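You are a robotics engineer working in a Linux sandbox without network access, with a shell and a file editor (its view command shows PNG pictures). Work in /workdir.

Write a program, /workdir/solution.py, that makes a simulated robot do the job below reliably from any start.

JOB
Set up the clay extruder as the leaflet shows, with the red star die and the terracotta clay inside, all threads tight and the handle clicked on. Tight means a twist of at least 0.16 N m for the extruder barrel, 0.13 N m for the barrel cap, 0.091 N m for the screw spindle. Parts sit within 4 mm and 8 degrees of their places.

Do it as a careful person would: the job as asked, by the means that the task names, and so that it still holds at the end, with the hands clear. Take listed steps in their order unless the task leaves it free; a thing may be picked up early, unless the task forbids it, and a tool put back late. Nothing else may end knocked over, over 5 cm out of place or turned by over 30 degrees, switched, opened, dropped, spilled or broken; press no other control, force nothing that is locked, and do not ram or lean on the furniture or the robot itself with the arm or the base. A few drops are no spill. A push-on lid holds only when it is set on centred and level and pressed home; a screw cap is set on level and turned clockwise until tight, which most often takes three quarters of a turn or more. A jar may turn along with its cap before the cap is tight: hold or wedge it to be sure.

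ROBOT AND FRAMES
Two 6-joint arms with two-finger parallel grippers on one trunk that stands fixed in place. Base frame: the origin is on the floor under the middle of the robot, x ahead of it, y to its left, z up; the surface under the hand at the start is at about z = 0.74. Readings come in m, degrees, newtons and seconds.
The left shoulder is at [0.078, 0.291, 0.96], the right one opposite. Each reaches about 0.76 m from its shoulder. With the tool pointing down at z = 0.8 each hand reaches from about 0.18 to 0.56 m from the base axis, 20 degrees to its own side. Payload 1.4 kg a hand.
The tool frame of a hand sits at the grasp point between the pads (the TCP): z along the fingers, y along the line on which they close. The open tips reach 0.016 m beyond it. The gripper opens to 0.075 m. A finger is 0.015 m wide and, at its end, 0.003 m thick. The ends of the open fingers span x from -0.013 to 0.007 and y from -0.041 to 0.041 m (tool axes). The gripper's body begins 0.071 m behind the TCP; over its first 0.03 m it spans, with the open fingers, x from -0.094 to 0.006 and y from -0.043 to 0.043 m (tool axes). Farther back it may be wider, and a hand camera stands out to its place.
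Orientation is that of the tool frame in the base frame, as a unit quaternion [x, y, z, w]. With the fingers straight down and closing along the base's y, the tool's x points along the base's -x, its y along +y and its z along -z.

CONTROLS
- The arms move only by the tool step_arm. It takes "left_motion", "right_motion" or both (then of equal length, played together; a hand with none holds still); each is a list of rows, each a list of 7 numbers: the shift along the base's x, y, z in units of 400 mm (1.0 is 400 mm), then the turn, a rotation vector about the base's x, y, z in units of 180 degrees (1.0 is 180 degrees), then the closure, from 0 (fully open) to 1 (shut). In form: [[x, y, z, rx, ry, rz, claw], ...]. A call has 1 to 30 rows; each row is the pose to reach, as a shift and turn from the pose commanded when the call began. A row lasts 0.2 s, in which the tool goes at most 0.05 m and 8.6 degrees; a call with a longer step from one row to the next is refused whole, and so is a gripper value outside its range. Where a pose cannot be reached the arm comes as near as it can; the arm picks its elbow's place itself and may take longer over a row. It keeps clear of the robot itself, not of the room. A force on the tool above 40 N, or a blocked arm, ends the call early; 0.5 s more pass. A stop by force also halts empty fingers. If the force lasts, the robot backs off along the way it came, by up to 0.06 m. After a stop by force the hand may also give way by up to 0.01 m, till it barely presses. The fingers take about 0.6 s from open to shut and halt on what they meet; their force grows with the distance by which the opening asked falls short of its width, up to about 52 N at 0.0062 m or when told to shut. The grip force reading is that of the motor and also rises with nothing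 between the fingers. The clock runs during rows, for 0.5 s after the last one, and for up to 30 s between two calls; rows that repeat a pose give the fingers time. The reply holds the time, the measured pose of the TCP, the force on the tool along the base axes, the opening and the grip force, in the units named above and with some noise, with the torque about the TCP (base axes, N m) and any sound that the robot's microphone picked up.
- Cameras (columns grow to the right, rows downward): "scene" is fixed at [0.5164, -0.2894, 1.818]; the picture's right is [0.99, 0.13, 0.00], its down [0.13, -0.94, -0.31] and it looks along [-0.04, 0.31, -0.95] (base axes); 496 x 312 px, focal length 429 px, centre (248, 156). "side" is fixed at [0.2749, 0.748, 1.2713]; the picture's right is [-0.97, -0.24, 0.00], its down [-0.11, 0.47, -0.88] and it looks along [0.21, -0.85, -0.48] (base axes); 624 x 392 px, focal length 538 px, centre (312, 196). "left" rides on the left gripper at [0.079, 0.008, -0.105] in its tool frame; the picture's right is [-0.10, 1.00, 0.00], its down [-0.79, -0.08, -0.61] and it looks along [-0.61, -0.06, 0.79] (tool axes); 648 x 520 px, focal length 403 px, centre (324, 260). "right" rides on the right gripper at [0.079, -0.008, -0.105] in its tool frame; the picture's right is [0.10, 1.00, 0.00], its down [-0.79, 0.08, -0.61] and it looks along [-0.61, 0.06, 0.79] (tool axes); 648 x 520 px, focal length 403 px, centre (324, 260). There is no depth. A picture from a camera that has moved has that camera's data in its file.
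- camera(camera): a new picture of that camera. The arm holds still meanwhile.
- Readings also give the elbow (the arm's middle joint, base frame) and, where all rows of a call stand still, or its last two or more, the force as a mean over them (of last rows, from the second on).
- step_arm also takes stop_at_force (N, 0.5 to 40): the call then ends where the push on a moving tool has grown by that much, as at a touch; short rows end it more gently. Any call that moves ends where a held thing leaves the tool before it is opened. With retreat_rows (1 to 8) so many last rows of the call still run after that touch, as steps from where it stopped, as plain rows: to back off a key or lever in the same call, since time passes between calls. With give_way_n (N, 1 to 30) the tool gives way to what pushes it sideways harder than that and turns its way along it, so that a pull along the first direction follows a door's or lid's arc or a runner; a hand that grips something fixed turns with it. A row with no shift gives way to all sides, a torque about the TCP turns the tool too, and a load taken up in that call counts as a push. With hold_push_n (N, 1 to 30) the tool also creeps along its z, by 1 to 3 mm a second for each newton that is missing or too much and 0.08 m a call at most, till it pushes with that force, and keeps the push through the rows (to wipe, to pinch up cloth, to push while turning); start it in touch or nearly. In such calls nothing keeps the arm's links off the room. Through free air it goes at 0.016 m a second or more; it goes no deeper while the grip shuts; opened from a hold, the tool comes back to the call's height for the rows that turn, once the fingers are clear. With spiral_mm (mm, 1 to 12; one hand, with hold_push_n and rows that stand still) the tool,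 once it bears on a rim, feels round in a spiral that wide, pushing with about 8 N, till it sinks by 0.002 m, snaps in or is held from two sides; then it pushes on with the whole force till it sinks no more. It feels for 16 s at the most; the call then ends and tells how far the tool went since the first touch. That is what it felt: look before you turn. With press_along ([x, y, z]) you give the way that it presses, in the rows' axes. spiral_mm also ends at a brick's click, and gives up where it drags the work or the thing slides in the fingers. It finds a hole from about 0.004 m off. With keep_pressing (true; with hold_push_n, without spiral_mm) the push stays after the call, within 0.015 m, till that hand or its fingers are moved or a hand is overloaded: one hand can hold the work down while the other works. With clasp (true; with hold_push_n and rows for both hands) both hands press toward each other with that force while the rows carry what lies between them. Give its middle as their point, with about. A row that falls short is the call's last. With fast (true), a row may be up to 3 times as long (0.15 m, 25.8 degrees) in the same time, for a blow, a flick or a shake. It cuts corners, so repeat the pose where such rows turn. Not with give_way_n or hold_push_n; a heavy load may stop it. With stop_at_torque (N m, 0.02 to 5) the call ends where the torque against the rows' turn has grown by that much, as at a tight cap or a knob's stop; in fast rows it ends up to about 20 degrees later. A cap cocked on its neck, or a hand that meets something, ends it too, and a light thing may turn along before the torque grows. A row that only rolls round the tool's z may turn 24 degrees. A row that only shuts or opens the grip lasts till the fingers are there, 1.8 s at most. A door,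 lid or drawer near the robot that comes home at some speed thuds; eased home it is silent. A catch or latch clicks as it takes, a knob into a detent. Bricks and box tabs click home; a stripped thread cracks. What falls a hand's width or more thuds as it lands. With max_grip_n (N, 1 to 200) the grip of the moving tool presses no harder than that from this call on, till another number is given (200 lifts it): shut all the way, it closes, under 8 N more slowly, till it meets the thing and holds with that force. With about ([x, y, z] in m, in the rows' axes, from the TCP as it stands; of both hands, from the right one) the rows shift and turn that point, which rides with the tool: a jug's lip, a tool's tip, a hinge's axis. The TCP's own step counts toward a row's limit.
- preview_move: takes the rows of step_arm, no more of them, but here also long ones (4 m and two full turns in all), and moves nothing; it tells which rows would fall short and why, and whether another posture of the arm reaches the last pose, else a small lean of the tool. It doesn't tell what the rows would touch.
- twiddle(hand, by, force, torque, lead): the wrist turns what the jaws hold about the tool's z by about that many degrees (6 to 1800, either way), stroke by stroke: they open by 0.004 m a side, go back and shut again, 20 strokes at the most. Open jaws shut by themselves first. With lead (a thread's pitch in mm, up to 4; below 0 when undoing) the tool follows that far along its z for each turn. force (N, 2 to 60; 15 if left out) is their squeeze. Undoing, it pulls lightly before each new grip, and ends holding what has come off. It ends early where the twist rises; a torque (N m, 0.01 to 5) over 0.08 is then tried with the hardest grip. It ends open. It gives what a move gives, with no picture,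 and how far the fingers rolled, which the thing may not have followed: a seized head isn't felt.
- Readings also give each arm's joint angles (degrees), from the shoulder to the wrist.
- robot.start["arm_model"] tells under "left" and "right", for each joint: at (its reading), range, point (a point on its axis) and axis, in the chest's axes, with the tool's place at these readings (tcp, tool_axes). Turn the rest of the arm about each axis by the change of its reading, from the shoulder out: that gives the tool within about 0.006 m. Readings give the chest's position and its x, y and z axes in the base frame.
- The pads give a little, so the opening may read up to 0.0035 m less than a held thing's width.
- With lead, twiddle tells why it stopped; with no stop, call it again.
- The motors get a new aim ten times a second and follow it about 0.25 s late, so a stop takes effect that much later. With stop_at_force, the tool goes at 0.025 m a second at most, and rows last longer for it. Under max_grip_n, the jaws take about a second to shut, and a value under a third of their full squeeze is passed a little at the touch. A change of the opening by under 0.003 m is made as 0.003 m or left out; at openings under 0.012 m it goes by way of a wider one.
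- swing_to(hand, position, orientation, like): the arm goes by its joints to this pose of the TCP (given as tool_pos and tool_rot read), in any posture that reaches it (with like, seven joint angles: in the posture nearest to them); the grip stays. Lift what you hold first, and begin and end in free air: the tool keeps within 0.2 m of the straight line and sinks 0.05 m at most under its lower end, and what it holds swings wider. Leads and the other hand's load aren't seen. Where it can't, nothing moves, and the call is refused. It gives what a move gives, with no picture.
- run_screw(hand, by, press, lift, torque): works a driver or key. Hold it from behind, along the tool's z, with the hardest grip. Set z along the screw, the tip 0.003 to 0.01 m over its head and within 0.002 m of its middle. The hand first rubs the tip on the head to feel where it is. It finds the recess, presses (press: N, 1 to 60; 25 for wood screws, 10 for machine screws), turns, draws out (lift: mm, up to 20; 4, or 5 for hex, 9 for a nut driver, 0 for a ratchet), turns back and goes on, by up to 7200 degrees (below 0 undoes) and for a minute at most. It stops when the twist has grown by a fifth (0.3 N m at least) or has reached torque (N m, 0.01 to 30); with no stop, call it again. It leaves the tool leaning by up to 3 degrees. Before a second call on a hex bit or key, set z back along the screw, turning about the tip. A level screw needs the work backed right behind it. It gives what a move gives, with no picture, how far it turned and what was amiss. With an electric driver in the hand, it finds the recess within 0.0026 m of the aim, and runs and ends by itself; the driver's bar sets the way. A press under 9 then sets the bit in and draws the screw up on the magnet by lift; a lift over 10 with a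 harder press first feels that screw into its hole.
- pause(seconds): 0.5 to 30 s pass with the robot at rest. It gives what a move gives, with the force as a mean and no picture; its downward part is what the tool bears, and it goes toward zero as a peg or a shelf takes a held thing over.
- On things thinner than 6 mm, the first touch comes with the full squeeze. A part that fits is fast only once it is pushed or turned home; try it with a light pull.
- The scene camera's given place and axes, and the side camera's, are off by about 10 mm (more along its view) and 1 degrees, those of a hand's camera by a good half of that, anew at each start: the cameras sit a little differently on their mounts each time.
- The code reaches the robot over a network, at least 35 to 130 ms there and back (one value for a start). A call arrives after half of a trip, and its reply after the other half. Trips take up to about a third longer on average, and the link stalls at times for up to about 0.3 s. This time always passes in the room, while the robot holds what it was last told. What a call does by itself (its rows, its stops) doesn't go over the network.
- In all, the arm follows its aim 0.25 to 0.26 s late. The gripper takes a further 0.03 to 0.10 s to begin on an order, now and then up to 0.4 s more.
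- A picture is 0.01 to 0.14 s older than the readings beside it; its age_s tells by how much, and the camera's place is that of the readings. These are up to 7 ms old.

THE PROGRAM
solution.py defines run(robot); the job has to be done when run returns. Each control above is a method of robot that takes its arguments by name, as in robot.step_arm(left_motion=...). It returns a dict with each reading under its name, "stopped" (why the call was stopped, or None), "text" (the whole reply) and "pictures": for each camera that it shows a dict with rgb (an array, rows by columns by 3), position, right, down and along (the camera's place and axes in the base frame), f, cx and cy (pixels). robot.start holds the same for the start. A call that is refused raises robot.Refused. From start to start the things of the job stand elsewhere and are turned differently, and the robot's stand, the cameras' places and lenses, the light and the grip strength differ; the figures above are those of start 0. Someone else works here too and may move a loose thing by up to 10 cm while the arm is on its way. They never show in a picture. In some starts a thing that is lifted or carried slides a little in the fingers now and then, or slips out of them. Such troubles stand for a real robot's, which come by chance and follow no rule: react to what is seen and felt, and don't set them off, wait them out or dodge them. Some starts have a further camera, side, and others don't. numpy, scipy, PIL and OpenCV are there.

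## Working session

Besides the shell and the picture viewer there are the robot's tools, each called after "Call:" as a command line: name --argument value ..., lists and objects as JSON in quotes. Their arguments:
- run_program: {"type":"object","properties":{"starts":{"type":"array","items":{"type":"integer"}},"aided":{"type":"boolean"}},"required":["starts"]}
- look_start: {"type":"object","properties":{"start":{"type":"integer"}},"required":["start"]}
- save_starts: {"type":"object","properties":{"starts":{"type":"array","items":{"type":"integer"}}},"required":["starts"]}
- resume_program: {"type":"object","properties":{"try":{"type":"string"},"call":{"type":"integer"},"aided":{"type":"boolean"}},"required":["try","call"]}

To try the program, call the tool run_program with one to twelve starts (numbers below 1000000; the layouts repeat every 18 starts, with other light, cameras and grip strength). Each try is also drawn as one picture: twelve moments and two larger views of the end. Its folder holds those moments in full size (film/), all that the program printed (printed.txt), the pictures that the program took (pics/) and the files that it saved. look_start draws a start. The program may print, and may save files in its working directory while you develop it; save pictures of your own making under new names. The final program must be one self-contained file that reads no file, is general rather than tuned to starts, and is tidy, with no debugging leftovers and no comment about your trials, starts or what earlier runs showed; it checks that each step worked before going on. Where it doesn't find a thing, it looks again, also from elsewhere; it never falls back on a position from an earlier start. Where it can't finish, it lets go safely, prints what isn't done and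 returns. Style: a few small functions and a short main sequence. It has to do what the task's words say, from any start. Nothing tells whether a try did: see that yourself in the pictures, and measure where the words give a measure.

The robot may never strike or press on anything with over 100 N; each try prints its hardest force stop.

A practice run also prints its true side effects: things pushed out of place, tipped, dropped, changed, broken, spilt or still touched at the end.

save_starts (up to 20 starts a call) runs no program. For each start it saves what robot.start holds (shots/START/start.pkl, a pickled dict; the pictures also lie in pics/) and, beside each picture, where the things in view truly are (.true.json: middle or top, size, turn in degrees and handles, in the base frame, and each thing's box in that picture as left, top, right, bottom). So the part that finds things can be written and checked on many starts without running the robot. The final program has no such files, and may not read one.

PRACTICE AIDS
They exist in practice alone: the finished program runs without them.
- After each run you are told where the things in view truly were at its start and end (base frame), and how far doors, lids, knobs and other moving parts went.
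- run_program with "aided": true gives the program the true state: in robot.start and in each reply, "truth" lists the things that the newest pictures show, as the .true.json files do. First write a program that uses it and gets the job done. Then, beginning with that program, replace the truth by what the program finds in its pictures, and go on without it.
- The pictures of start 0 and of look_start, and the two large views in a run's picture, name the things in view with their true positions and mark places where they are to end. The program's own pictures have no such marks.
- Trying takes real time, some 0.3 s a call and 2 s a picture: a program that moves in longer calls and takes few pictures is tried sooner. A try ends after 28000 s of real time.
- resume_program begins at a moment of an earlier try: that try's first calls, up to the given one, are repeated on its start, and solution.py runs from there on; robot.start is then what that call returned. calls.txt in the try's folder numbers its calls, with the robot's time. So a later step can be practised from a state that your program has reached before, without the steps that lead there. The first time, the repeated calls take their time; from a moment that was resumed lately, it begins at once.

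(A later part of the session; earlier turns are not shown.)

```bash
cd /workdir && cat src/h_cell.py src/i_finding.py src/j_handling.py
```

```text
# ---------------------------------------------------------------- the work cell

class Cell:
    """The arms, the stand with what is built on it, the loose parts and the things to keep clear of."""

    def __init__(self, robot):
        self.robot, self.left, self.right = robot, Arm(robot, "left"), Arm(robot, "right")
        self.tower, self.parts = Body(STAND), kit()
        self.clutter, self.top = np.zeros((0, 3)), 65.9

    @property
    def axis(self):
        return self.tower.pose[:3, 3]

    def on_axis(self, height, yaw=0.0):
        return frame(*self.axis + (0, 0, height), rz=yaw)

    def other(self, arm):
        return self.right if arm is self.left else self.left

    def room(self, arm=None, without=None):
        """Everything on the table but one part and, if an arm is named, the other arm."""
        others = [part for part in self.parts if part is not without]
        clouds = [apply(part.pose, part.points) for part in others if part.pose is not None]
        clouds += [apply(self.on_axis(part.level, part.yaw), part.points) for part in others if part.state == "offered"]
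        if arm:
            clouds.append(skin(whole_arm(self.other(arm), self.other(arm).pose)))
        return Room([self.clutter, apply(self.tower.pose, filling(STAND, 6)), *clouds])

    def swallows(self, part):
        """Whether the part sinks out of sight in the tower."""
        return part.seat + part.height < self.top

    def add(self, part):
        """Counts the part as built in."""
        part.pose, part.state = self.on_axis(part.seat, part.yaw), "built"
        self.tower.solids += [Solid(apply(inv(self.tower.pose) @ part.pose, solid.corners)) for solid in part.solids]
        self.top = max(self.top, part.seat + part.height)


# ---------------------------------------------------------------- finding things on the table

CELL = 4.0
SPOTS = np.stack(np.meshgrid(np.arange(216, 860, CELL), np.arange(-420, 600, CELL), indexing="ij"), -1)
KIT_SPREAD = 480.0   # the parts are sought this far round the stand


def overlook(arm, sides):
    """Pictures of the near and the far part of the table from above these places along y."""
    views = []
    for y, k in itertools.product(sides, range(-1, 3)):
        pose = frame(270 + 35 * k, y, 980 + 35 * k) @ pointing(arm.bearing((300, y)) / 2, 14 * k - 3)
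        arm.play([arm.joints_for(pose)], gap=OPEN)
        views.append(arm.look())
    return views


def overhead(view, image, height):
    """The image laid onto the level plane at that height over the table; 0 outside the picture."""
    pixels = view.pixels(np.dstack([SPOTS, np.full(SPOTS.shape[:2], TABLE + height)]))
    return sample(image, pixels) * view.shows(pixels)


def likely_spots(views, tint, known, radius, height):
    """The places on the table where the views show most of that tint in a patch of about that radius."""
    seen, like, covered = np.sum([[overhead(view, image * mask, height) for image in (1, view.likeness(tint), view.off_green)]
                                  for view in views for mask in [view.clear_of(known, 5)]], 0)
    brush = cv2.getStructuringElement(cv2.MORPH_ELLIPSE, (int(3 * radius / CELL) | 1,) * 2)
    broad = cv2.morphologyEx(covered / (seen + 0.2), cv2.MORPH_OPEN, brush)
    patch = cv2.GaussianBlur(np.maximum(like / (seen + 0.2) - broad, 0), (0, 0), 0.6 * radius / CELL)
    peaks = (patch == cv2.dilate(patch, brush)) & (patch > 0.04)
    for body in known[:1]:
        peaks &= norm(SPOTS - body.middle[:2], axis=2) < KIT_SPREAD
    return SPOTS[peaks][np.argsort(-patch[peaks])[:5]]


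def find_stand(views):
    """The pose of the stand, as well as uncalibrated views tell it."""
    stand, fits = Body(STAND, tint=CREAM), []
    for spot in likely_spots(views, CREAM, [], 60, 25):
        stand.pose = frame(*spot, TABLE)
        for view in best_views(views, stand, 2):
            merit = view.shift_onto(stand, [frame(*spot, TABLE, rz=yaw) for yaw in range(-60, 61, 6)], 40)
            fits.append((merit, stand.pose))
    LOG('stand', [(round(m, 2), p[:2, 3].round(), round(heading(p))) for m, p in sorted(fits, key=lambda f: -f[0])[:4]])
    merit, pose = max(fits, key=lambda fit: fit[0], default=(0, None))
    if merit < 0.45:
        raise Setback("the stand is not to be seen")
    return pose


def confirm(view, part, poses, reach, search=View.shift_onto):
    """Fits the part, which lies on the table near one of these poses, to the view; gives how well, up to 1."""
    search(view, part, poses, reach)
    share = track([(view, part)], nudging((frame(*part.middle), part)), [4, 4, 1.6, 0, 0, 6], reaches=(5, 3.5, 2.5, 1.5, 1))[0]
    merit = view.slide(part, [part.pose], 4)[0]
    LOG('confirm', getattr(part, 'name', 'tower'), round(float(merit), 2), round(share, 2), part.middle.round())
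    return (merit + share) / 2


def find_part(views, part, known):
    """The pose of a loose part on the table, or None. What one view suggests is put to the test in the others."""
    guesses, fits = [], []
    for spot in likely_spots(views, part.tint, known, max(part.radius, part.height / 4), part.rests[0][2, 3] - TABLE + 8):
        part.pose = frame(*spot) @ part.rests[0]
        guesses += [(confirm(view, part, part.lyings(spot, 12), 14 + part.height / 3), part.pose)
                    for view in best_views(views, part, 3)]
    for _, guess in sorted(guesses, key=lambda guess: -guess[0])[:5]:
        part.pose = guess
        merits = [confirm(view, part, [guess], 12) for view in best_views(views, part, 3)]
        fits.append((sum(merits) / (len(merits) + 0.3), guess))
    merit, pose = max(fits, key=lambda fit: fit[0], default=(0, None))
    LOG('find', part.name, [(round(float(m), 2), *apply(p, (0, 0, part.height / 2))[:2].round().astype(int).tolist(), round(float(p[2, 2]), 1)) for m, p in sorted(fits, key=lambda f: -f[0])])
    return pose if merit > 0.4 else None


def find_clutter(views, known):
    """Points that fill whatever else stands on the table; what is broad is taken to be tall."""
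    masks = [view.clear_of(known, 8) for view in views]
    greens = [cv2.erode(np.float32(cv2.medianBlur(view.off_green, 5) < 0.6), np.ones((7, 7))) for view in views]
    filled, layers = True, []
    for height in (10, 18, 26, 34, 42):
        seen = sum(overhead(view, mask, height) for view, mask in zip(views, masks))
        through = sum(overhead(view, green, height) for view, green in zip(views, greens))
        filled = filled & (cv2.medianBlur(np.uint8((seen > 1.5) & (through < 0.5)), 3) > 0)
        layers.append((height, filled))
    broad = cv2.morphologyEx(np.uint8(filled), cv2.MORPH_OPEN, np.ones((17, 17))) > 0
    layers += [(2, layers[0][1])] + [(height, broad) for height in range(60, 300, 25)]
    return np.vstack([np.insert(SPOTS[layer], 2, TABLE + height, 1) for height, layer in layers])


def learn_arm(cell, arm, views):
    """Calibrates the arm on the stand. The left arm comes first and fixes the stand's place."""
    if not any(map(fit_mount, [View(cell.robot.start["pictures"][arm.side], arm), *views])):
        raise Setback(f"the {arm.side} camera does not show the fingers")
    for view in views:
        view.locate()
    first = arm is cell.left
    stand = Body(STAND, find_stand(views) if first else cell.tower.pose, CREAM)
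    calibrate(arm, stand, views, [40, 40, 8] if first else [0.01] * 3)
    cell.tower.pose = stand.pose
    for view in views:
        view.locate()


def survey(cell, aside):
    """Finds the stand, the loose parts and the clutter, looking from that far aside of the usual places."""
    views, tower = [], cell.tower
    for arm, sides in ((cell.left, (430, 130)), (cell.right, (-130,))):
        own = overlook(arm, np.add(sides, aside))
        if not arm.calibrated:
            learn_arm(cell, arm, own)
        arm.play([arm.home])
        views += own
    found = find_stand(views)
    if norm(change(tower.pose, found)) > 15:
        tower.pose = found
        for view in best_views(views, tower, 1):
            confirm(view, tower, [found], 12)
    known = [tower]
    for view in views:
        view.screens.append(tower)
    for part in sorted(cell.parts, key=lambda part: -len(part.points)):
        part.pose = cell.on_axis(part.seat, part.yaw) if part.state == "built" else find_part(views, part, known)
        known += [part] * (part.pose is not None)
    cell.clutter = find_clutter(views, known)
    SAVE(cell, f'survey{REC.n}')


# ---------------------------------------------------------------- taking and laying down

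def park(cell, arm):
    if norm(arm.joints - arm.home) > 8:
        travel(arm, arm.tool_at(arm.home), cell.room(arm))


def find_in_hand(part, view):
    """Fits the held part to the picture, wherever between the fingers it has slid; False if that fails."""
    arm = part.holder
    if arm.gap < part.width - 6:
        raise Setback(f"the {part.name} is not in the hand")
    pivot, expected, grain, slid = arm.pose @ frame(*part.pinch), arm.pose @ part.held, view.grain(3), []
    shifts = np.mgrid[-24:25:2, :1, -24:25:2].reshape(3, -1).T @ pivot[:3, :3].T
    for turn in range(-42, 43, 7):
        part.pose = pivot @ frame(ry=turn) @ inv(pivot) @ expected
        merit = view.with_grain(grain, part, shifts) - norm(shifts, axis=1) / 150 - abs(turn) / 300
        slid.append((merit.max(), frame(*shifts[merit.argmax()]) @ part.pose))
    guesses = [expected @ frame(z=slide) for slide in (0, -6, 6)]
    guesses += [pose for _, pose in sorted(slid, key=lambda guess: -guess[0])[:4]]
    seen = best_fit(view, part, guesses, pivot, [2.5, 0.7, 2.5, 1, 5, 1]) > 0.4
    part.pose = part.pose if seen else expected
    part.held = inv(arm.pose) @ part.pose
    return seen


def find_below(arm, part):
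    """Looks at the part on the table from close by, going by its colour and by its edges."""
    view, poses = arm.look(), part.turnings(part.grounded(part.pose), 7)
    fits = [(confirm(view, part, poses, 28, search), part.pose) for search in (View.shift_onto, View.lay_onto)]
    merit, part.pose = max(fits, key=lambda fit: fit[0])
    if merit < 0.42:
        raise Setback(f"the {part.name} is not where it was")
    TLOG(None, part)


def close_views(cell, target):
    """Pictures of the target from up to three sides, as near and as far round as an arm gets."""
    arm = cell.left if target[1] > 0 else cell.right
    park(cell, cell.other(arm))
    room = cell.room(arm)
    for side in (-1, 0, 1):
        for yaw, distance, pitch in itertools.product((70, 50, 30, 15), (200, 260, 330), (0, 15, 30)):
            pose = arm.eye_on(target, arm.bearing(target) + side * yaw, pitch, distance)
            if arm.slack(pose) > 5 and room.clearance(whole_arm(arm, pose)) > 30:
                travel(arm, pose, room, gap=OPEN)
                view = arm.look()
                view.screens.append(cell.tower)
                yield view
                break


def bore_vote(view, cap):
    """Above 0 if the end of the cap that faces the view suits its pose: the wide bore is in its lower end."""
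    pose = cap.pose
    confirm(view, cap, [pose], 12)
    way = apply(inv(cap.pose), view.pose[:3, 3])
    bore = Body([disc(15.3, -0.2, 0.2, 0.1)], cap.pose @ frame(z=cap.height * (way[2] > 0)))
    cap.pose = pose
    LOG('  bore', round(share_on_edges(view, bore), 2), round(way[2] / norm(way), 2))
    return (0.45 - share_on_edges(view, bore)) * way[2] / norm(way)


def examine(cell, part):
    """Looks closely at a part that may have fallen, to tell how it lies."""
    views = list(close_views(cell, part.middle))
    others = [other for other in cell.parts if other.pose is not None and other is not part]
    part.pose = find_part(views, part, [cell.tower, *others]) if views else None
    if part.pose is None:
        raise Setback(f"the {part.name} is not to be made out")
    if part.name == "cap" and sum(bore_vote(view, part) for view in views) < 0:
        part.pose = part.flipped(part.pose)
    LOG('EXAMINED', part.pose[:3, 2].round(2))
    TLOG(None, part)


def pick(cell, arm, part, grasp):
    """Takes the part and lifts it; False if it lies too far from where the grasp was planned."""
    LOG('PICK', part.name, arm.side, round(grasp.mark, 2), grasp.pitch, grasp.hold, round(grasp.gap), 't', arm.reply['t'])
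    park(cell, cell.other(arm))
    planned, hand = part.pose, part.grasp(grasp.pitch, grasp.hold)
    travel(arm, raised(grasp.pose @ hand, RISE), cell.room(arm), gap=grasp.gap)
    find_below(arm, part)
    goal = part.pose @ inv(planned) @ grasp.pose @ hand
    LOG('  pregrasp', change(planned, part.pose).round(1))
    if norm(change(grasp.pose @ hand, goal)) > 12 or arm.slack(goal) < 0:
        return False
    arm.move(raised(goal, 14))
    arm.settle(raised(goal, 12), part.pinch, 2.5, tries=2)
    arm.move(goal)
    arm.settle(goal, part.pinch, 1.5, tries=4)
    LOG('  miss', change(goal, arm.pose).round(1))
    arm.grip(0, part.force)
    LOG('  gap', round(arm.gap, 1))
    if abs(arm.gap - grasp.hold.width + 1.5) > 4:
        raise Setback(f"the fingers missed the {part.name}")
    part.state, part.holder, part.width, part.origin = "loose", arm, grasp.hold.width, goal
    part.held = frame(*(inv(arm.pose) @ goal)[:3, 3] * [1, 0, 1]) @ inv(hand)
    arm.move(raised(goal, RISE))
    find_in_hand(part, arm.look())
    TLOG(cell, part)
    return True


def let_go(arm, part):
    """Opens the fingers and draws them back."""
    arm.grip(part.opening)
    part.holder = None
    arm.back_off(35, 20)


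def lay_down(cell, part, pose):
    arm = part.holder
    travel(arm, raised(pose @ inv(part.held), RISE), cell.room(arm, part), part)
    find_in_hand(part, arm.look())
    goal = pose @ inv(part.held)
    arm.move(raised(goal, 10))
    arm.move(raised(goal, -1), free=False, pace=6)
    arm.play([arm.joints], free=False, push=1.5)
    LOG('  laid', change(goal, arm.pose).round(1), arm.reply[arm.side + '_force'])
    arm.grip(part.width + 17)
    part.pose, part.holder, part.state = pose, None, "loose"
    arm.move(raised(arm.pose, RISE))


def fetch(cell, part):
    """Gets the part into the left hand, held fit for building, and gives the pitch; may lay it elsewhere first."""
    suits, room = building_grips(cell, part), cell.room(without=part)
    for moves in range(6):
        if part.fallen:
            examine(cell, part)
        grasp = building_grasp(cell, part, part.pose, room, suits)
        if grasp.mark < 0.5 - 0.15 * moves or not grasp.mark:
            mark, arm, take, pose = staging(cell, part, room, suits)
            if mark > 1.5 * grasp.mark:
                if pick(cell, arm, part, take):
                    lay_down(cell, part, pose)
                continue
        if not grasp.mark:
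            break
        if pick(cell, cell.left, part, grasp):
            return grasp.pitch
    raise Setback(f"there is no way to take the {part.name}")
```

```bash
cd /workdir && cat src/k_building.py src/l_main.py src/x_dev.py e5.py m8.py m10.py
```

```text
# ---------------------------------------------------------------- building

PUSH = 8.0   # N; bearing down keeps the loose stand from turning along


def watch(cell, poses, unlike=None):
    """Takes the right camera to where it sees the tower from the side, clear of these left tool poses.

    With unlike, a view, it goes where it sees the tower at a good angle to that view.
    """
    left, right, target = cell.left, cell.right, cell.axis + (0, 0, 0.8 * cell.top + 25)
    busy = Room([skin(whole_arm(left, pose)) for pose in poses])
    room, options = cell.room(right), []
    for yaw, pitch, distance in itertools.product(range(-15, 61, 15), range(0, 51, 10), (300, 350, 400, 450, 520)):
        pose = right.eye_on(target, right.bearing(target) + yaw, pitch, distance)
        if right.slack(pose) > 5 and pose[2, 3] > TABLE + 90 and room.clearance(hand_balls(pose, right.gap)) > 25:
            sight = target - apply(pose, right.mount[:3, 3])
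            apart = math.degrees(math.atan2(sight[1], sight[0])) - left.bearing(target)
            clear = busy.clearance(whole_arm(right, pose), 85)
            mark = clear / 10 - abs(apart - 85) / 20 - abs(pitch - 10) / 8 - distance / 100
            if unlike:
                before = target - unlike.pose[:3, 3]
                mark += 22 * min(norm(sight / distance - before / norm(before)), 0.7)
            options += [(mark, pose)] * bool(clear > 22)
    if not options:
        raise Setback("the right camera cannot get a view of the stand")
    LOG('  post', len(options), max(options, key=lambda option: option[0])[1][:3, 3].round())
    travel(right, max(options, key=lambda option: option[0])[1], room)


def tower_views(cell, part):
    """Pictures from the left hand and from the side; from two sides, if the left hand's misses the tower."""
    views, post = [cell.left.look(), cell.right.look()], cell.right.pose
    views[0].screens += [part, cell.tower]
    if part.holder and len(views[0].outline(cell.tower)[0]) < 40:
        watch(cell, [cell.left.pose], views[1])
        views.append(cell.right.look())
        travel(cell.right, post, cell.room(cell.right))
    for side in views[1:]:
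        side.screens.append(Fingers(cell.left.pose, cell.left.gap))
        side.turn_onto(cell.tower, 24)
        side.screens += [part, cell.tower]
    return views


def likely_shifts(cell, part, own, *sides):
    """The likeliest shifts of the tower against the left hand, going by the edges in all the views."""
    shifts, grain = np.mgrid[-14:15:2, -14:15:2, -10:11:2].reshape(3, -1).T, own.grain(3.5)
    merit = own.with_grain(grain, cell.tower, shifts) - (shifts**2).sum(1) / 1500
    if part.holder:
        merit += sum(side.with_grain(side.grain(1.5), part, -shifts) for side in sides)
    elif not cell.swallows(part):
        merit += own.with_grain(grain, part, shifts)
    for _ in range(4):
        shift = shifts[merit.argmax()]
        merit[norm(shifts - shift, axis=1) < 5] = -9
        yield shift


def fit_tower(cell, part, views, spread):
    """Fits the part and the tower to the views; gives the shares of the part's outline that fit."""
    tower, sides, before, fits = cell.tower, views[1:], cell.tower.pose, []
    arrange = nudging((cell.left.pose @ frame(*part.pinch) if part.holder else part.pose, part),
                      *[(cell.on_axis(cell.top), side) for side in sides],
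                      (cell.on_axis(0), tower, *sides, *[part] * (not part.holder)))
    spread = [*spread, *[3, 3, 3, 0.4, 0.4, 0.4] * len(sides), 3, 3, 4, 0, 0, 1]
    pairs = [(view, part) for view in views] + [(view, tower) for view in views if len(view.outline(tower)[0]) > 15]
    for shift in [(0, 0, 0), *likely_shifts(cell, part, *views)]:
        shares = track(pairs, arrange, spread, [0] * (len(spread) - 6) + [*shift, 0, 0, 0], (6, 4, 3, 2, 1.5, 1))
        fits.append((sum(shares) - norm(change(before, tower.pose)) / 60, shares, part.pose, tower.pose))
        if min(shares) > 0.78:
            break
    _, shares, part.pose, tower.pose = max(fits, key=lambda fit: fit[0])
    LOG('  fit tower', [round(float(fit[0]), 2) for fit in fits], change(before, tower.pose)[:3].round(1))
    LOG('both', np.round(shares, 2), 'part', np.r_[change(tower.pose, part.pose)[:3], part.pose[:2, 2] * 57.3].round(1), 'tower', cell.axis.round(1))
    TLOG(cell, part)
    if max(shares[-len(sides):]) < 0.45:
        tower.pose = before
        raise Setback("the stand is not where it was")
    return shares[:len(views)]


def gauge(cell, part):
    """Measures how the held part and the tower stand to each other."""
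    part.pose = cell.left.pose @ part.held
    views = tower_views(cell, part)
    if share_on_edges(views[0], part) < 0.45 and not find_in_hand(part, views[0]):
        raise Setback(f"the {part.name} is not to be made out in the hand")
    fit_tower(cell, part, views, [1.5, 0.7, 1.5, 1, 3, 1])
    part.held = inv(cell.left.pose) @ part.pose


def measure(cell, part):
    """Whether the released part is seen upright on the tower; if so, its level is noted."""
    part.pose = cell.on_axis(part.level, part.yaw)
    shares = fit_tower(cell, part, tower_views(cell, part), [1, 1, 2, 1.5, 1.5, 0 if part.round else 6])
    offset = change(cell.on_axis(0, part.yaw), part.pose)
    lowest = part.landing - 5 if cell.swallows(part) else part.seat - 4
    seen = max(shares) > 0.6 and norm(offset[:2]) < 3 and norm(offset[3:5]) < 6 and offset[2] > lowest
    if seen:
        part.level, part.yaw = offset[2], part.yaw + offset[5]
    return bool(seen)


def over(cell, part, height, yaw):
    """The tool pose, at that yaw, that holds the part upright on the tower's axis."""
    return cell.on_axis(height, yaw - heading(inv(part.held))) @ inv(part.held)


def held_height(cell, part):
    return (cell.left.pose @ part.held)[2, 3] - cell.axis[2]


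def gone_in(cell, part):
    return part.state == "offered" and held_height(cell, part) < (part.entry + part.landing) / 2 + 0.5


def set_on(cell, part, yaws):
    """Brings the held part over the tower, centres it and lowers it until it has gone in."""
    left, yaw = cell.left, yaws[1]
    travel(left, over(cell, part, part.entry + 22, yaw), cell.room(left, part), part)
    part.pose, part.state = left.pose @ part.held, "offered"
    watch(cell, [over(cell, part, part.entry, turn) for turn in yaws])
    gauge(cell, part)
    for _ in range(4):
        left.move(over(cell, part, part.entry + 8, yaw))
        gauge(cell, part)
        left.settle(over(cell, part, part.entry, yaw), part.held[:3, 3], 1, 6)
        LOG('  settled', REL(cell, part))
        left.sink(held_height(cell, part) - max(part.landing - 2, part.entry - 7), free=False)
        LOG('  sunk', REL(cell, part), left.reply['left_force'])
        left.move(over(cell, part, part.landing, yaw), pace=4, free=False, push=2)
        LOG('  landed', REL(cell, part), left.reply['left_force'])
        gauge(cell, part)
        if gone_in(cell, part):
            return
    raise Setback(f"the {part.name} does not go in")


def arc(cell, hand, height, start, end):
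    """The joint angles that take a grasp round the tower's axis."""
    yaws = np.linspace(start, end, 2 + int(abs(end - start) / 7.5))[1:]
    return [cell.left.joints_for(cell.on_axis(height, yaw) @ hand) for yaw in yaws]


def start_thread(cell, part, yaws):
    """Gives the held part its first turn, so that it stands by itself."""
    hand = inv(cell.on_axis(0)) @ over(cell, part, 0, 0)
    cell.left.play(arc(cell, hand, held_height(cell, part), *yaws[::-1]), free=False, push=3)
    LOG('first', REL(cell, part), cell.left.reply['left_force'], cell.left.reply['left_moment'])


def stroke(cell, part, hand, yaws, idle):
    """Takes a new grip and turns the part clockwise, in short steps once it resists; True if it is tight.

    idle gathers the moments that the joints' friction shows while the thread runs freely.
    """
    left, height, (low, yaw) = cell.left, part.level, yaws
    left.play(arc(cell, hand, height, heading(left.pose), yaw), gap=part.opening)
    left.settle(cell.on_axis(height, yaw) @ hand, part.pinch, 2, tries=3)
    SLOG(cell, part, '  back', hand, height)
    step, gap, surplus = 4, 0, 0
    while yaw > low + 2 and surplus < 0.35:
        start, yaw = yaw, max(yaw - step, low)
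        left.play(arc(cell, hand, height, start, yaw), free=False, gap=gap, push=PUSH, max_grip_n=200)
        SLOG(cell, part, '  probe', hand, height)
        moment, gap = left.reply["left_moment"][2], None
        idle += [moment] * (moment < 0.25)
        twist = moment - np.median(idle)
        surplus += max(twist - part.thread.twist, 0)
        step = 3 if twist > 0.06 else 16 if height < part.seat + 2.2 else 48
    LOG('stroke', round(surplus, 2), round(np.median(idle), 2))
    left.grip(part.opening)
    return surplus >= 0.35


def put_on(cell, part):
    """Fetches the part and leaves it on the tower."""
    part.pitch = fetch(cell, part)
    yaws = turning_range(cell.left, cell.axis, part.grasp(part.pitch), part.travel, 70 if part.thread else 0)
    part.yaw, part.level, cell.left.snaps = yaws[1], part.landing, 0
    SAVE(cell, part.name + '_held')
    set_on(cell, part, yaws)
    if part.thread:
        start_thread(cell, part, yaws)
    let_go(cell.left, part)


def working_grasp(cell, part):
    """The grasp with which the part is made fast on the tower, and the yaws between which it is turned."""
    if not part.thread:
        return part.grasp(part.pitch), [part.yaw] * 2
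    hand = part.grasp(part.thread.pitch, part.thread.hold)
    return hand, turning_range(cell.left, cell.axis, hand, (part.seat, part.landing), 100)


def inspect(cell, part):
    """Takes both cameras to the tower; True if the part is on it or, for clay and piston, has sunk into it."""
    hand, yaws = working_grasp(cell, part)
    poses = [cell.on_axis(part.landing, yaw) @ hand for yaw in yaws]
    travel(cell.left, raised(poses[1] @ frame(z=-35), 20), cell.room(cell.left), gap=part.opening)
    watch(cell, poses)
    return measure(cell, part) != cell.swallows(part)


def screw_down(cell, part):
    """Turns the part that stands on the tower until it is tight and home."""
    left, idle = cell.left, [0.15]
    hand, yaws = working_grasp(cell, part)
    left.move(cell.on_axis(part.level, yaws[1]) @ hand)
    for count in range(1, 40):
        if stroke(cell, part, hand, yaws, idle):
            let_go(left, part)
            if not measure(cell, part) or part.level > part.seat + 2:
                raise Setback(f"the {part.name} binds before it is home")
            return
        part.level = max(part.seat, part.level - np.ptp(yaws) / 360 * part.thread.lead)
        if count % 4 == 0:
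            measure(cell, part)
    raise Setback(f"the {part.name} does not get tight")


def click_on(cell, part):
    """Presses the part that rests on the tower down, ever harder, until it is heard to snap."""
    left, hand = cell.left, part.grasp(part.pitch)
    if not left.snaps:
        left.move(cell.on_axis(part.level, part.yaw) @ hand)
        left.settle(cell.on_axis(part.level, part.yaw) @ hand, part.pinch, 1.5, tries=4)
        left.grip(0)
        for push in range(8, 37, 4):
            left.play([left.joints_for(cell.on_axis(part.seat, part.yaw) @ hand)], free=False, push=push)
            SLOG(cell, part, f'  press {push}', hand, part.seat)
            if left.snaps:
                break
        let_go(left, part)
    if not (left.snaps and measure(cell, part)):
        raise Setback(f"the {part.name} is not clicked on")


def build_in(cell, part):
    """Builds the part in. One that was offered to the tower before is first looked for there."""
    lying, sinks = part.pose, cell.swallows(part)
    if not (part.state == "offered" and (lying is None or not sinks) and inspect(cell, part)):
        if lying is None:
            raise Setback(f"the {part.name} is not to be seen")
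        part.pose = lying
        put_on(cell, part)
        if not inspect(cell, part):
            raise Setback(f"the {part.name} is not in its place")
    if part.thread:
        screw_down(cell, part)
    elif part.name == "handle":
        click_on(cell, part)
    if not sinks and part.level > part.seat + 2.5:
        raise Setback(f"the {part.name} is not home")
    cell.add(part)
    SAVE(cell, part.name)


# ---------------------------------------------------------------- the job

def withdraw(cell):
    """Empties the hands and parks the arms. A held part that has not gone in is laid back where it was taken."""
    for part in cell.parts:
        arm = part.holder
        if arm and not gone_in(cell, part):
            arm.back_off(0, 30)
            if arm.gap > part.width - 6:
                lay_down(cell, part, part.grounded(part.origin @ part.held))
        part.holder = None
    for arm in (cell.right, cell.left):
        if arm.gap < OPEN - 3:
            arm.grip(min(OPEN, arm.gap + 17))
            arm.back_off(25, 25)
        if cell.tower.pose is None:
            arm.play([arm.home])
        else:
            park(cell, arm)


def build_with_retries(cell, part):
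    """Builds the part in. After a setback it looks at the whole table again, each time from other places."""
    for attempt in range(8):
        try:
            if attempt or cell.tower.pose is None:
                part.fallen = attempt > (part.origin is None)
                withdraw(cell)
                survey(cell, (0, -60, 60)[attempt % 3])
            build_in(cell, part)
            return True
        except (Setback, cell.robot.Refused) as trouble:
            print("Setback:", trouble)
            LOG('SETBACK', trouble)
    return False


def finish(cell):
    for _ in range(3):
        try:
            return withdraw(cell)
        except (Setback, cell.robot.Refused) as trouble:
            print("Setback:", trouble)
            LOG('SETBACK', trouble)


def job(robot):
    cell = Cell(robot)
    done = all(build_with_retries(cell, part) for part in cell.parts)
    finish(cell)
    undone = [part.name for part in cell.parts if part.state != "built"]
    print("The extruder is set up." if done else "Not built in: " + ", ".join(undone))


# dev harness
import pickle, traceback, time
np.set_printoptions(precision=2, suppress=True, linewidth=200)
LINES = []
def LOG(*a):
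    LINES.append(f"[{REC.n if REC else 0}] " + ' '.join(str(x) for x in a))
    if LOUD: print(LINES[-1])
REC = None; LOUD = False
class Rec:
    def __init__(s, robot):
        s.r = robot; s.start = robot.start; s.Refused = robot.Refused; s.log = [('start', {}, s.strip(robot.start))]; s.n = 0
        s.truth = {t['name']: t for t in robot.start.get('truth') or []}
    def strip(s, r):
        r = dict(r)
        if r.get('pictures'): r['pictures'] = {k: dict({a: b for a, b in p.items() if a != 'rgb'}, **({'png': p['png'] if 'png' in p else cv2.imencode('.png', p['rgb'])[1]} if RESUME else {})) for k, p in r['pictures'].items()}
        return r
    def __getattr__(s, name):
        def call(**k):
            s.n += 1
            t0 = time.time()
            try: r = getattr(s.r, name)(**k); r['real'] = (t0, time.time())
            except s.Refused as e:
                s.log.append((name, k, dict(refused=str(e)))); raise
            s.log.append((name, k, s.strip(r))); s.truth.update({t['name']: t for t in r.get('truth') or []}); return r
        return call
RESUME = None
class Hybrid:
    """replays an earlier try's replies up to a call, then goes on live"""
    def __init__(s, robot, name, until):
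        import glob
        s.r, s.until, s.i, s.Refused = robot, until, 0, robot.Refused
        s.d = sorted(glob.glob(f'/workdir/runs/{name}*'))[-1]; s.log = pickle.load(open(s.d + '/log.pkl', 'rb')); s.start = s.get(0)
    def get(s, i):
        r = dict(s.log[i][2])
        if 'refused' in r: raise s.Refused(r['refused'])
        if r.get('pictures'): r['pictures'] = {c: dict(p, rgb=cv2.imdecode(p['png'], 1)) if 'png' in p else old_picture(s.d, s.log, i, c) for c, p in r['pictures'].items()}
        return r
    def __getattr__(s, name):
        def call(**k):
            s.i += 1
            if s.i > s.until: return getattr(s.r, name)(**k)
            assert s.log[s.i][0] == name, f'diverged at {s.i}'
            return s.get(s.i)
        return call
def old_picture(d, log, i, cam):
    import glob, os
    num = lambda f: int(os.path.basename(f).split('_')[0])
    f = f'{d}/pics/000_{cam}.png' if i == 0 else sorted((f for f in glob.glob(d + '/pics/*.png') if num(f) > 0), key=num)[sum(1 for l in log[1:i] if l[2].get('pictures'))]
    return dict(log[i][2]['pictures'][cam], rgb=cv2.imread(f)[..., ::-1].copy())
def run(robot):
    global REC
    if RESUME and type(robot).__name__ != 'Replay': robot = Hybrid(robot, *RESUME)
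    REC = Rec(robot)
    try: main(REC)
    except Exception: print(traceback.format_exc()[-700:]); LOG(traceback.format_exc())
    finally:
        if type(robot).__name__ != 'Replay':
            pickle.dump(REC.log, open('log.pkl', 'wb')); open('lines.txt', 'w').write('\n'.join(LINES) + '\n')
def TRUTH(name):
    return REC.truth.get(name)
NAMES=dict(die='star die',barrel='extruder barrel',clay='terracotta clay roll',piston='brass piston',cap='barrel cap',spindle='screw spindle',handle='tee handle')
def centre(name): return np.array(TRUTH(name)['centre'])*1000
def true_pose(part):
    t=TRUTH(NAMES[part.name])
    tilt={'barrel':frame(ry=95),'spindle':frame(ry=-90)}.get(part.name,np.eye(4)) if t['tilt']>45 else np.eye(4)
    return frame(*centre(t['name']))@frame(rz=t['yaw'])@tilt@frame(z=-part.height/2)
def TLOG(cell,part):
    t=TRUTH(NAMES[part.name]); st=TRUTH('extruder stand')
    if not t or not st: return
    d=centre(t['name'])-centre('extruder stand')+(2.5,0,33-part.height/2)
    if norm(d[:2])<30: LOG('   TRUTH',part.name,d.round(1),t['yaw'],t['tilt'],'stand',centre('extruder stand')[:2],st['yaw'])
    else: LOG('   TRUTH',part.name,centre(t['name']),t['yaw'],t['tilt'],'model',part.middle.round(1))
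def REL(cell,part):
    p=cell.left.pose@part.held; return np.r_[change(cell.tower.pose,p)[:3],p[:2,2]*57.3,heading(cell.left.pose)].round(1)
def SLOG(cell,part,tag,g,z):
    L=cell.left; r=L.reply; h=heading(L.pose); t=TRUTH(NAMES[part.name]); st=TRUTH('extruder stand')
    LOG(tag,'t',r['t'],round(h,1),change(cell.on_axis(z,h)@g,L.pose)[:3].round(1),'gap',round(L.gap,1),'F',r['left_force'],'Mz',r['left_moment'][2],'STOP'*bool(r['stopped']),*(('z',round(t['centre'][2]*1000-740-part.height/2,1),t['yaw'],t['tilt'],'stand',centre('extruder stand')[:2],st['yaw']) if t and st else ()))
def SAVE(cell,tag):
    S=dict(arms=[{k:v for k,v in a.__dict__.items() if k not in('robot',)} for a in (cell.left,cell.right)],parts=[(p.pose,p.held,p.state,p.origin,p.holder and p.holder.side) for p in cell.parts],more=[(p.width,p.pitch,p.yaw,p.level) for p in cell.parts],tower=cell.tower.pose,clutter=cell.clutter,truth=REC.truth,n=REC.n)
    if type(REC.r).__name__!='Replay': pickle.dump(S,open(f'ck_{tag}.pkl','wb'))
    LOG('CHECKPOINT',tag,REC.n,'t',max(a.reply['t'] for a in (cell.left,cell.right)))
def restore(robot,f):
    S=pickle.load(open(f,'rb')) if isinstance(f,str) else f; cell=Cell.__new__(Cell); cell.robot=robot; arms=[]
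    for d in S['arms']:
        a=Arm.__new__(Arm); a.green=np.float32([.3,.2,4.4]); a.__dict__.update(d); a.robot=robot; arms.append(a)
    cell.left,cell.right=arms; cell.tower=Body(STAND,S['tower']); cell.parts=kit(); cell.top=65.9; cell.clutter=S.get('clutter',np.zeros((0,3)))
    for p,(p.width,p.pitch,p.yaw,*z) in zip(cell.parts,S.get('more',())): p.level=z[0] if z else p.level
    for p,(p.pose,p.held,p.state,p.origin,side) in zip(cell.parts,S['parts']):
        p.holder=side and getattr(cell,side)
        if p.state=='built': cell.add(p)
    REC.truth=dict(S['truth'],**REC.truth)
    return cell
main=job
DROPS=('die','clay','piston','cap','handle')
def main(robot):
    global set_on
    rng=np.random.default_rng(int(abs(robot.start['left_tool_pos'][0])*1e6)); real=set_on; done=set()
    def dropping(cell,part,yaws):
        if part.name in done or part.name not in DROPS: return real(cell,part,yaws)
        done.add(part.name); L=cell.left; room=cell.room(L,part); best=[]
        for _ in range(3000):
            spot=np.array([rng.uniform(330,560),rng.uniform(-60,430),TABLE+rng.uniform(30,70)+part.radius*.6])
            if room.clearance(np.array([[*spot[:2],TABLE+10,0]]),100)<75: continue
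            tool=pointing(L.bearing(spot)+rng.uniform(-70,70),rng.uniform(-60,100))@frame(rz=rng.uniform(-100,100)*(rng.random()<.5))
            tool=frame(*spot-apply(tool@part.held,(0,0,part.height/2)))@tool; b=hand_balls(tool,60)
            if L.slack(tool)>5 and (b[:,2]-b[:,3]).min()>TABLE+15 and room.clearance(whole_arm(L,tool))>25: best.append(((tool@part.held)[2,2]+rng.uniform(0,.5),tool))
            if len(best)>25: break
        tool=min(best,key=lambda b:b[0])[1]; travel(L,tool,room,part); LOG('DROP',part.name,(L.pose@part.held)[:3,2].round(2),(L.pose@part.held)[:3,3].round())
        L.grip(min(75,part.width+30)); L.move(raised(L.pose,30)); L.grip(0); raise Setback('dropped')
    set_on=dropping
    job(robot)
```

```bash
cd /workdir && ls runs | tail -8; cat lg.sh t_pic.py; grep -n -E "bore|EXAMINED|DROP|SETBACK" runs/031_start144*/lines.txt | sed -n 1,80p
```

```text
030_start134
030_start136
030_start139
030_start142
031_start143
031_start144
031_start145
031_start146
#!/bin/bash
# lg.sh run [from-call] : log without the joint chatter
d=$(ls -d /workdir/runs/$1* | tail -1)
awk -v n=${2:-0} '{k=$1; gsub(/[\[\]]/,"",k); if (k ~ /^[0-9]+$/) c=k+0; if (c>=n) print}' $d/lines.txt | grep -v -E "${3:- missed |clutter|stand view}" | sed -E 's/np\.float64//g; s/  +/ /g; s/\[ /[/g' | cut -c1-${W:-230}
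"""t_pic.py run call... : montage of the pictures at these calls"""
exec(open('dev.py').read())
ims=[]
for a in sys.argv[1:]:
    if not a.isdigit(): d,log=load(a); continue
    p=picture(d,log,int(a)); ims.append(cv2.resize(p["rgb"][::-1,::-1],(486,390),interpolation=cv2.INTER_AREA))
mont(ims,'o.png',3)
233:[72] DROP die [0.51 0.58 0.64] [332. 336. 778.]
237:[75] SETBACK dropped
446:[111] EXAMINED [0. 0. 1.]
532:[149] SETBACK stopped in row 7 (left hand): the held thing left the tool; the commanded pose is now the measured one
730:[186] EXAMINED [-0.92 -0.37 -0.09]
783:[207] EXAMINED [-0.02  1.   -0.09]
1024:[322] DROP clay [0.69 0.69 0.23] [330. 259. 769.]
1028:[325] SETBACK dropped
1175:[361] EXAMINED [0.72 0.69 0.  ]
1262:[400] DROP piston [ 0.66 -0.75  0.06] [406. 425. 802.]
1266:[403] SETBACK dropped
1401:[439] EXAMINED [ 0.68 -0.73 -0.  ]
1518:[494] DROP cap [-0.8  -0.41  0.43] [383. -17. 808.]
1522:[497] SETBACK dropped
1650:[536]   bore 0.71 0.33
1652:[536]   bore 0.55 -0.13
1654:[536]   bore 0.39 -0.36
1655:[536] EXAMINED [-0.99 -0.13  0.  ]
1709:[558]   bore 0.61 -0.02
1711:[558]   bore 0.07 0.41
1713:[558]   bore 0.04 0.41
1714:[558] EXAMINED [ 0. -1.  0.]
1818:[608] SETBACK the cap does not go in
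1937:[654]   bore 0.44 -0.27
1939:[654]   bore 0.48 -0.27
1941:[654]   bore 0.5 0.18
1942:[654] EXAMINED [ 0.01  1.   -0.  ]
1964:[662] SETBACK the fingers missed the cap
2082:[697]   bore 0.13 -0.28
2084:[697]   bore 0.11 -0.26
2086:[697]   bore 0.67 0.17
2087:[697] EXAMINED [ 0.02  1.   -0.  ]
2103:[702] SETBACK the fingers missed the cap
2221:[737]   bore 0.37 -0.28
2223:[737]   bore 0.41 -0.28
2225:[737]   bore 0.52 0.17
2226:[737] EXAMINED [ 0.03  1.   -0.  ]
2242:[742] SETBACK the fingers missed the cap
2348:[777]   bore 0.41 -0.27
2350:[777]   bore 0.55 -0.26
2352:[777]   bore 0.45 0.18
2353:[777] EXAMINED [-0.01 -1.    0.  ]
2452:[826] SETBACK the cap does not go in
2465:[836] SETBACK the left arm fell short
2587:[873]   bore 0.75 -0.06
2589:[873]   bore 0.33 0.38
2591:[873]   bore 0.33 0.4
2592:[873] EXAMINED [-0.02 -1.   -0.  ]
2694:[923] SETBACK the cap does not go in
2699:[926] SETBACK the left arm fell short
```

```bash
cd /workdir && cat sim.py t_plan.py t_plan2.py ed.py; grep -n -E "bore|EXAMINED|DROP|SETBACK|TRUTH cap" runs/031_start145*/lines.txt | sed -n 1,70p
```

```text
"""crude stand-in robot for catching program errors: python3 sim.py layout [files]"""
import sys,pickle,json,glob,os,numpy as np,cv2,time
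G={'__name__':'sol'}; exec(compile(open(os.environ.get('SOL','/workdir/solution.py')).read(),'solution.py','exec'),G); globals().update({k:v for k,v in G.items() if not k.startswith('__')})
NAMES=dict(die='star die',barrel='extruder barrel',clay='terracotta clay roll',piston='brass piston',cap='barrel cap',spindle='screw spindle',handle='tee handle')
STANDS={**{k:(510,50) for k in(0,4,16)},1:(560,50),7:(510,100),2:(510,250),15:(510,250),**{k:(510,150) for k in(3,10,11,12,13,14)},5:(460,300),8:(460,300),6:(510,100),17:(510,100),9:(560,100)}
COL=dict(die=(130,30,25),barrel=(120,122,118),clay=(150,70,35),piston=(120,95,35),cap=(45,45,42),spindle=(125,125,120),handle=(190,145,30))
G['fit_mount']=lambda v:True
ARMS={}; _i=Arm.__init__
def init(s,robot,side): _i(s,robot,side); ARMS[side]=s
Arm.__init__=init
class Sim:
    class Refused(Exception): pass
    def __init__(s,n):
        st=pickle.load(open(f'/workdir/shots/{n}/start.pkl','rb')); s.T={}; s.st=st; s.t=0; s.calls=0; s.pics=0
        for f in glob.glob(f'/workdir/shots/{n}/pics/*.true.json'): s.T.update({t['name']:t for t in json.load(open(f))['things']})
        s.stand=Body(STAND,frame(*STANDS[n%18],TABLE)); s.parts=kit(); s.turn={}
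        for p in s.parts:
            t=s.T[NAMES[p.name]]; p.pose=frame(*np.array(t['centre'])*1000,rz=t['yaw'])@{'barrel':frame(ry=95),'spindle':frame(ry=-90)}.get(p.name,np.eye(4))@frame(z=-p.height/2)
        s.other=[(Body([box(-np.array(t['size'])*500,np.array(t['size'])*500)],frame(*np.array(t['centre'])*1000,rz=t['yaw'])),(170,130,85) if 'block' in k else (30,60,130)) for k,t in s.T.items() if k not in NAMES.values() and 'extruder' not in k]
        s.q={a:np.delete(st[a+'_joint angles'],2) for a in('left','right')}; s.sg=dict(left=1,right=-1)
        s.cmd={a:links(s.sg[a],s.q[a])[-1] for a in s.q}; s.gap=dict(left=75,right=75); s.held={}; s.mz=0
        s.mount={a:inv(s.cmd[a])@camera_pose(st['pictures'][a]) for a in s.q}
        s.start=dict(s.reply(),pictures={c:s.shot(c) for c in st['pictures']})
    def tool(s,a): return links(s.sg[a],s.q[a])[-1]
    def truth(s):
        T=dict(s.T)
        for p in s.parts:
            up=p.pose[2,2]>.7; v=p.pose[:3,0] if up else p.pose[:3,2]*(1 if p.name=='barrel' else -1)
            T[NAMES[p.name]]=dict(name=NAMES[p.name],centre=list(p.middle/1000),yaw=round(math.degrees(math.atan2(v[1],v[0]))),tilt=0 if up else 90,size=s.T[NAMES[p.name]]['size'])
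        T['extruder stand']=dict(name='extruder stand',centre=list((s.stand.pose[:3,3]+(2.5,0,33))/1000),yaw=-90,tilt=0,size=[.13,.105,.066]); return list(T.values())
    def reply(s,text='',stopped=None):
        r=dict(t=round(s.t,1),text=text,stopped=stopped,truth=s.truth())
        for a in s.q:
            P=s.tool(a); r.update({a+'_tool_pos':list(P[:3,3]/1000),a+'_tool_rot':list(Rotation.from_matrix(P[:3,:3]).as_quat()),a+'_force':[0,0,0],a+'_moment':[0,0,s.mz],a+'_finger_gap':s.gap[a]/1000,a+'_gripper_force':0,a+'_joint angles':list(np.insert(s.q[a],2,0))})
        return r
    def shot(s,c):
        p=dict(s.st['pictures'][c]); h,w=p['rgb'].shape[:2]; P=s.tool(c)@s.mount[c] if c in s.q else camera_pose(p)
        im=np.zeros((h*2,w*2,3),np.uint8); im[:]=(62,92,72); I=inv(P); S=[]
        bodies=[(s.stand,(150,145,125))]+[(q,COL[q.name]) for q in s.parts]+s.other+[(Fingers(s.tool(a),s.gap[a]),(30,28,25)) for a in s.q]
        for b,col in bodies:
            for k,so in enumerate(b.solids):
                v=apply(I@b.pose,so.corners)
                if v[:,2].min()>10: S.append((np.linalg.norm(v.mean(0)),v,np.array(col)*(1-.13*(k%3))))
        for _,v,col in sorted(S,key=lambda x:-x[0]):
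            u=((v[:,:2]/v[:,2:]*p['f']+(p['cx'],p['cy']))*2-.5)*16
            cv2.fillConvexPoly(im,cv2.convexHull(np.clip(u,-1e6,1e6).astype(np.int32)),col.tolist(),cv2.LINE_8,4)
        p.update(rgb=cv2.resize(im,(w,h),interpolation=cv2.INTER_AREA),position=list(P[:3,3]/1000),right=list(P[:3,0]),down=list(P[:3,1]),along=list(P[:3,2])); return p
    def camera(s,camera): s.pics+=1; return dict(pictures={camera:s.shot(camera)},truth=s.truth())
    def pause(s,seconds): s.t+=seconds; return s.reply()
    def swing_to(s,hand,**k): s.cmd[hand]=s.tool(hand); return s.reply()
    def step_arm(s,left_motion=None,right_motion=None,**o):
        a='left' if left_motion else 'right'; rows=left_motion or right_motion; c0=s.cmd[a]; last=np.zeros(6); s.calls+=1; text=''
        assert 0<len(rows)<=30; json.dumps([rows,o]); s.t+=.6+.2*len(rows); load=ARMS[a].load if a in ARMS else 0; q0=s.q[a]; h0=heading(s.tool(a))
        for row in rows:
            d=np.array(row[:6])*[400,400,400,180,180,180]
            if norm((d-last)[:3])>50 or norm(change(frame(*last),frame(*d))[3:])>8.6 or not 0<=row[6]<=1: raise s.Refused('step')
            last=d; s.cmd[a]=changed(c0,d); q=angles(s.sg[a],s.cmd[a]); gap=75*(1-row[6])
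            if a in s.held and gap>s.gap[a]+1:
                p,_=s.held.pop(a); s.t+=.5
                if norm(p.pose[:2,3]-s.stand.pose[:2,3])<8:
                    p.pose=frame(*s.stand.pose[:3,3]+(0,0,max(p.seat,p.landing-s.turn.get(p.name,0)/360*p.thread.lead) if p.thread else p.seat),rz=heading(p.pose))
                else: p.pose=raised(p.pose,TABLE-apply(p.pose,np.vstack([x.corners for x in p.solids]))[:,2].min())
            if a not in s.held:
                if gap<1 and s.gap[a]>1:
                    s.t+=1; h0=heading(s.tool(a))
                    for p in s.parts:
                        if norm(apply(p.pose,p.points)-apply(s.tool(a),(0,0,9)),axis=1).min()<3 and p.name not in('die','clay','piston')[:3*(norm(p.pose[:2,3]-s.stand.pose[:2,3])<8)]: s.held[a]=(p,inv(s.tool(a))@p.pose); gap=p.width-1
                s.gap[a]=gap
            on=a in s.held and np.any(load)
            if not on or row is rows[-1]: s.q[a]=np.clip(s.q[a],q-load-SAG-FRICTION,q-load-SAG+FRICTION)
            if (s.q[a]<JOINT_LOW-3).any() or (s.q[a]>JOINT_HIGH+3).any(): text='out of reach'
            if a in s.held: s.held[a][0].pose=s.tool(a)@s.held[a][1]
        s.mz=0
        if a in s.held and norm(s.held[a][0].pose[:2,3]-s.stand.pose[:2,3])<8 and np.any(load):
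            p=s.held[a][0]; s.turn[p.name]=s.turn.get(p.name,0)+h0-heading(s.tool(a)); s.mz=.15+.5*(s.turn[p.name]>360/p.thread.lead*(p.landing-p.seat) if p.thread else 0)
            if p.name=='handle' and norm(load)>4: text='heard: snap'
        return s.reply(text)
if __name__=='__main__':
    os.makedirs('/tmp/sim',exist_ok=True); os.chdir('/tmp/sim'); t0=time.time(); r=Sim(int(sys.argv[1])); G['run'](r)
    os.system(f'cp lines.txt lines{sys.argv[1]}.txt')
    print('layout',sys.argv[1],'calls',r.calls,'pics',r.pics,'sim',round(r.t),'real',round(time.time()-t0),[(p.name[:3],*(p.pose[:3,3]-r.stand.pose[:3,3]).round().astype(int).tolist()) for p in r.parts])
from dev import *
import json,time
exec(open('e2.py').read().split('def setup')[0])
STANDS={**{k:(510,50) for k in(0,4,16)},1:(560,50),7:(510,100),2:(510,250),15:(510,250),**{k:(510,150) for k in(3,10,11,12,13,14)},5:(460,300),8:(460,300),6:(510,100),17:(510,100),9:(560,100)}
def truth_of(n):
    T={}
    for f in glob.glob(f'shots/{n}/pics/*.true.json'):
        for t in json.load(open(f))['things']: T[t['name']]=t
    return T
def fake_cell(n):
    global TRUTH
    T=truth_of(n); TRUTH=T.get
    cell=Cell(Fake(start(n))); cell.tower.pose=frame(*STANDS[n%18],TABLE)
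    for a in (cell.left,cell.right):
        a.home=a.joints_for(frame(270,400*a.sign,980)@pointing(10*a.sign,0)); a.joints=a.home
    for p in cell.parts: p.pose=true_pose(p) if NAMES[p.name] in T else None
    cl=[]
    for k,t in T.items():
        if k not in NAMES.values() and k!='extruder stand' and 'leaflet' not in k:
            h=np.array(t['size'])*500; cl.append(apply(frame(*centre(k),rz=t['yaw']),filling([box(-h,h)],6)))
    cell.clutter=np.vstack(cl); return cell
if __name__=='__main__':
  for n in map(int,sys.argv[1:]):
    cell=fake_cell(n); L,R=cell.left,cell.right; out=[]; t0=time.time()
    for part in cell.parts:
        if part.pose is None: out.append(part.name+'?'); continue
        suits=building_grips(cell,part); g=building_grasp(cell,part,part.pose,cell.room(None,part),suits)
        s=f"{part.name[:3]} {g.mark:.1f}@{g.pitch}"
        if g.mark<.6:
            m,arm,take,pose=staging(cell,part,cell.room(None,part),suits)
            s+=f" >{m:.1f}"+(f"{arm.side[0]}@{take.pitch}/h{part.holds.index(take.hold)}/g{take.gap:.0f} {apply(pose,(0,0,part.height/2))[:2].round().astype(int)}" if arm else '')
        out.append(s); cell.add(part)
    print(n,' | '.join(out),round(time.time()-t0),'s',flush=True)
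from t_plan import *
rng=np.random.default_rng(int(sys.argv[1]))
for n in map(int,sys.argv[1:]):
    cell=fake_cell(n)
    for part in cell.parts:
        if part.pose is None: continue
        spot=part.middle[:2]; part.fallen=True; suits=building_grips(cell,part); room=cell.room(None,part); out=[]; t0=time.time()
        rests=part.rests[1:]+([part.flipped(part.rests[0])] if part.name=='cap' else [])
        for k,rest in enumerate([] if part.name not in os.environ.get("P",part.name) else rests[:2] if part.name=='handle' else rests[-3:]):
          for yaw in rng.integers(-180,180,1 if part.round and abs(rest[2,2])>.7 else 2):
            part.pose=part.turned(frame(*spot)@rest,yaw)
            g=building_grasp(cell,part,part.pose,room,suits); s=f"r{k}/{yaw} {g.mark:.1f}@{g.pitch}"
            if g.mark<.5:
                m,arm,take,pose=staging(cell,part,room,suits)
                s+=f" >{m:.1f}"+(f"{arm.side[0]}@{take.pitch}/h{part.holds.index(take.hold)} up{pose[2,2]:.1f}" if arm else '!!!'*(g.mark==0))
            out.append(s)
        print(n,part.name,spot.round(),' | '.join(out),round(time.time()-t0),'s',flush=True); cell.add(part)
def sub(p,*pairs):
    p='/workdir/src/'+p if '/' not in p else p
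    s=open(p).read()
    for a,b in zip(pairs[::2],pairs[1::2]):
        assert s.count(a)==1,(p,a,s.count(a)); s=s.replace(a,b)
    open(p,'w').write(s)
257:[76] DROP die [ 0.56 -0.78  0.27] [351. 316. 801.]
261:[79] SETBACK dropped
457:[115] EXAMINED [ 0. -0.  1.]
820:[292] DROP clay [0.72 0.6  0.34] [381. 166. 785.]
824:[295] SETBACK dropped
983:[331] EXAMINED [ 0.77  0.64 -0.  ]
1060:[366] SETBACK stopped in row 6 (left hand): the held thing left the tool; the commanded pose is now the measured one
1203:[403] EXAMINED [ 0.06 -1.   -0.  ]
1225:[411] DROP piston [ 0.9   0.38 -0.22] [349. 197. 787.]
1229:[414] SETBACK dropped
1356:[450] EXAMINED [ 0. -0.  1.]
1376:[457] SETBACK stopped in row 6 (left hand): the held thing left the tool; the commanded pose is now the measured one
1507:[494] EXAMINED [0.92 0.38 0.  ]
1574:[525]    TRUTH cap [516. -96. 751.] 166.0 0 model [ 507.7 -108.   751.8]
1594:[535]    TRUTH cap [515. -95. 790.] 166.0 1 model [ 506.8 -107.1  791.4]
1598:[536] DROP cap [0.63 0.76 0.18] [355. 325. 797.]
1602:[539] SETBACK dropped
1719:[575]   bore 0.69 0.92
1721:[575]   bore 0.58 0.91
1723:[575]   bore 0.56 0.91
1724:[575] EXAMINED [-0.  0. -1.]
1725:[575]    TRUTH cap [405. 383. 751.] 43.0 180 model [402.6 378.6 749.4]
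1731:[577]    TRUTH cap [405. 383. 751.] 43.0 180 model [402.8 377.5 749.8]
1744:[583]    TRUTH cap [405. 382. 793.] 43.0 180 model [403.7 377.7 793.2]
1778:[596]   bore 0.16 -0.37
1780:[596]   bore 1.0 -0.13
1782:[596]   bore 0.56 0.34
1783:[596] EXAMINED [-0.  1.  0.]
1784:[596]    TRUTH cap [371. 206. 759.] -171.0 93 model [365.8 197.4 757.1]
1790:[598]    TRUTH cap [371. 206. 759.] -171.0 93 model [366.5 197.9 759.7]
1803:[604]    TRUTH cap [371. 206. 803.] -172.0 93 model [366.7 198.2 804.4]
1813:[608]    TRUTH cap [ -3.5   0.  164. ] 170.0 179 stand [563.  50.] -90.0
1817:[611]    TRUTH cap [  0.5  -2.  165. ] 170.0 180 stand [563.  50.] -90.0
1835:[619]    TRUTH cap [  1.5   1.  152. ] 170.0 179 stand [563.  50.] -90.0
1839:[622]    TRUTH cap [ -3.5   2.  155. ] 170.0 179 stand [563.  50.] -90.0
1852:[628]    TRUTH cap [ -1.5  -1.  152. ] 170.0 180 stand [563.  50.] -90.0
1864:[635]    TRUTH cap [  1.5  -5.  152. ] 101.0 180 stand [563.  50.] -90.0
1865:[635] SETBACK the cap is not in its place
1960:[669]    TRUTH cap [  1.5  -5.  152. ] 101.0 180 stand [563.  50.] -90.0
1961:[669] SETBACK the cap is not to be seen
2062:[703]    TRUTH cap [  1.5  -5.  152. ] 101.0 180 stand [563.  50.] -90.0
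2063:[703] SETBACK the cap is not to be seen
2163:[737]    TRUTH cap [  1.5  -5.  152. ] 101.0 180 stand [563.  50.] -90.0
2164:[737] SETBACK the cap is not to be seen
2259:[771]    TRUTH cap [  1.5  -5.  152. ] 101.0 180 stand [563.  50.] -90.0
2260:[771] SETBACK the cap is not to be seen
2359:[805]    TRUTH cap [  1.5  -5.  152. ] 101.0 180 stand [563.  50.] -90.0
2360:[805] SETBACK the cap is not to be seen
2461:[839]    TRUTH cap [  1.5  -5.  152. ] 101.0 180 stand [563.  50.] -90.0
2462:[839] SETBACK the cap is not to be seen
```

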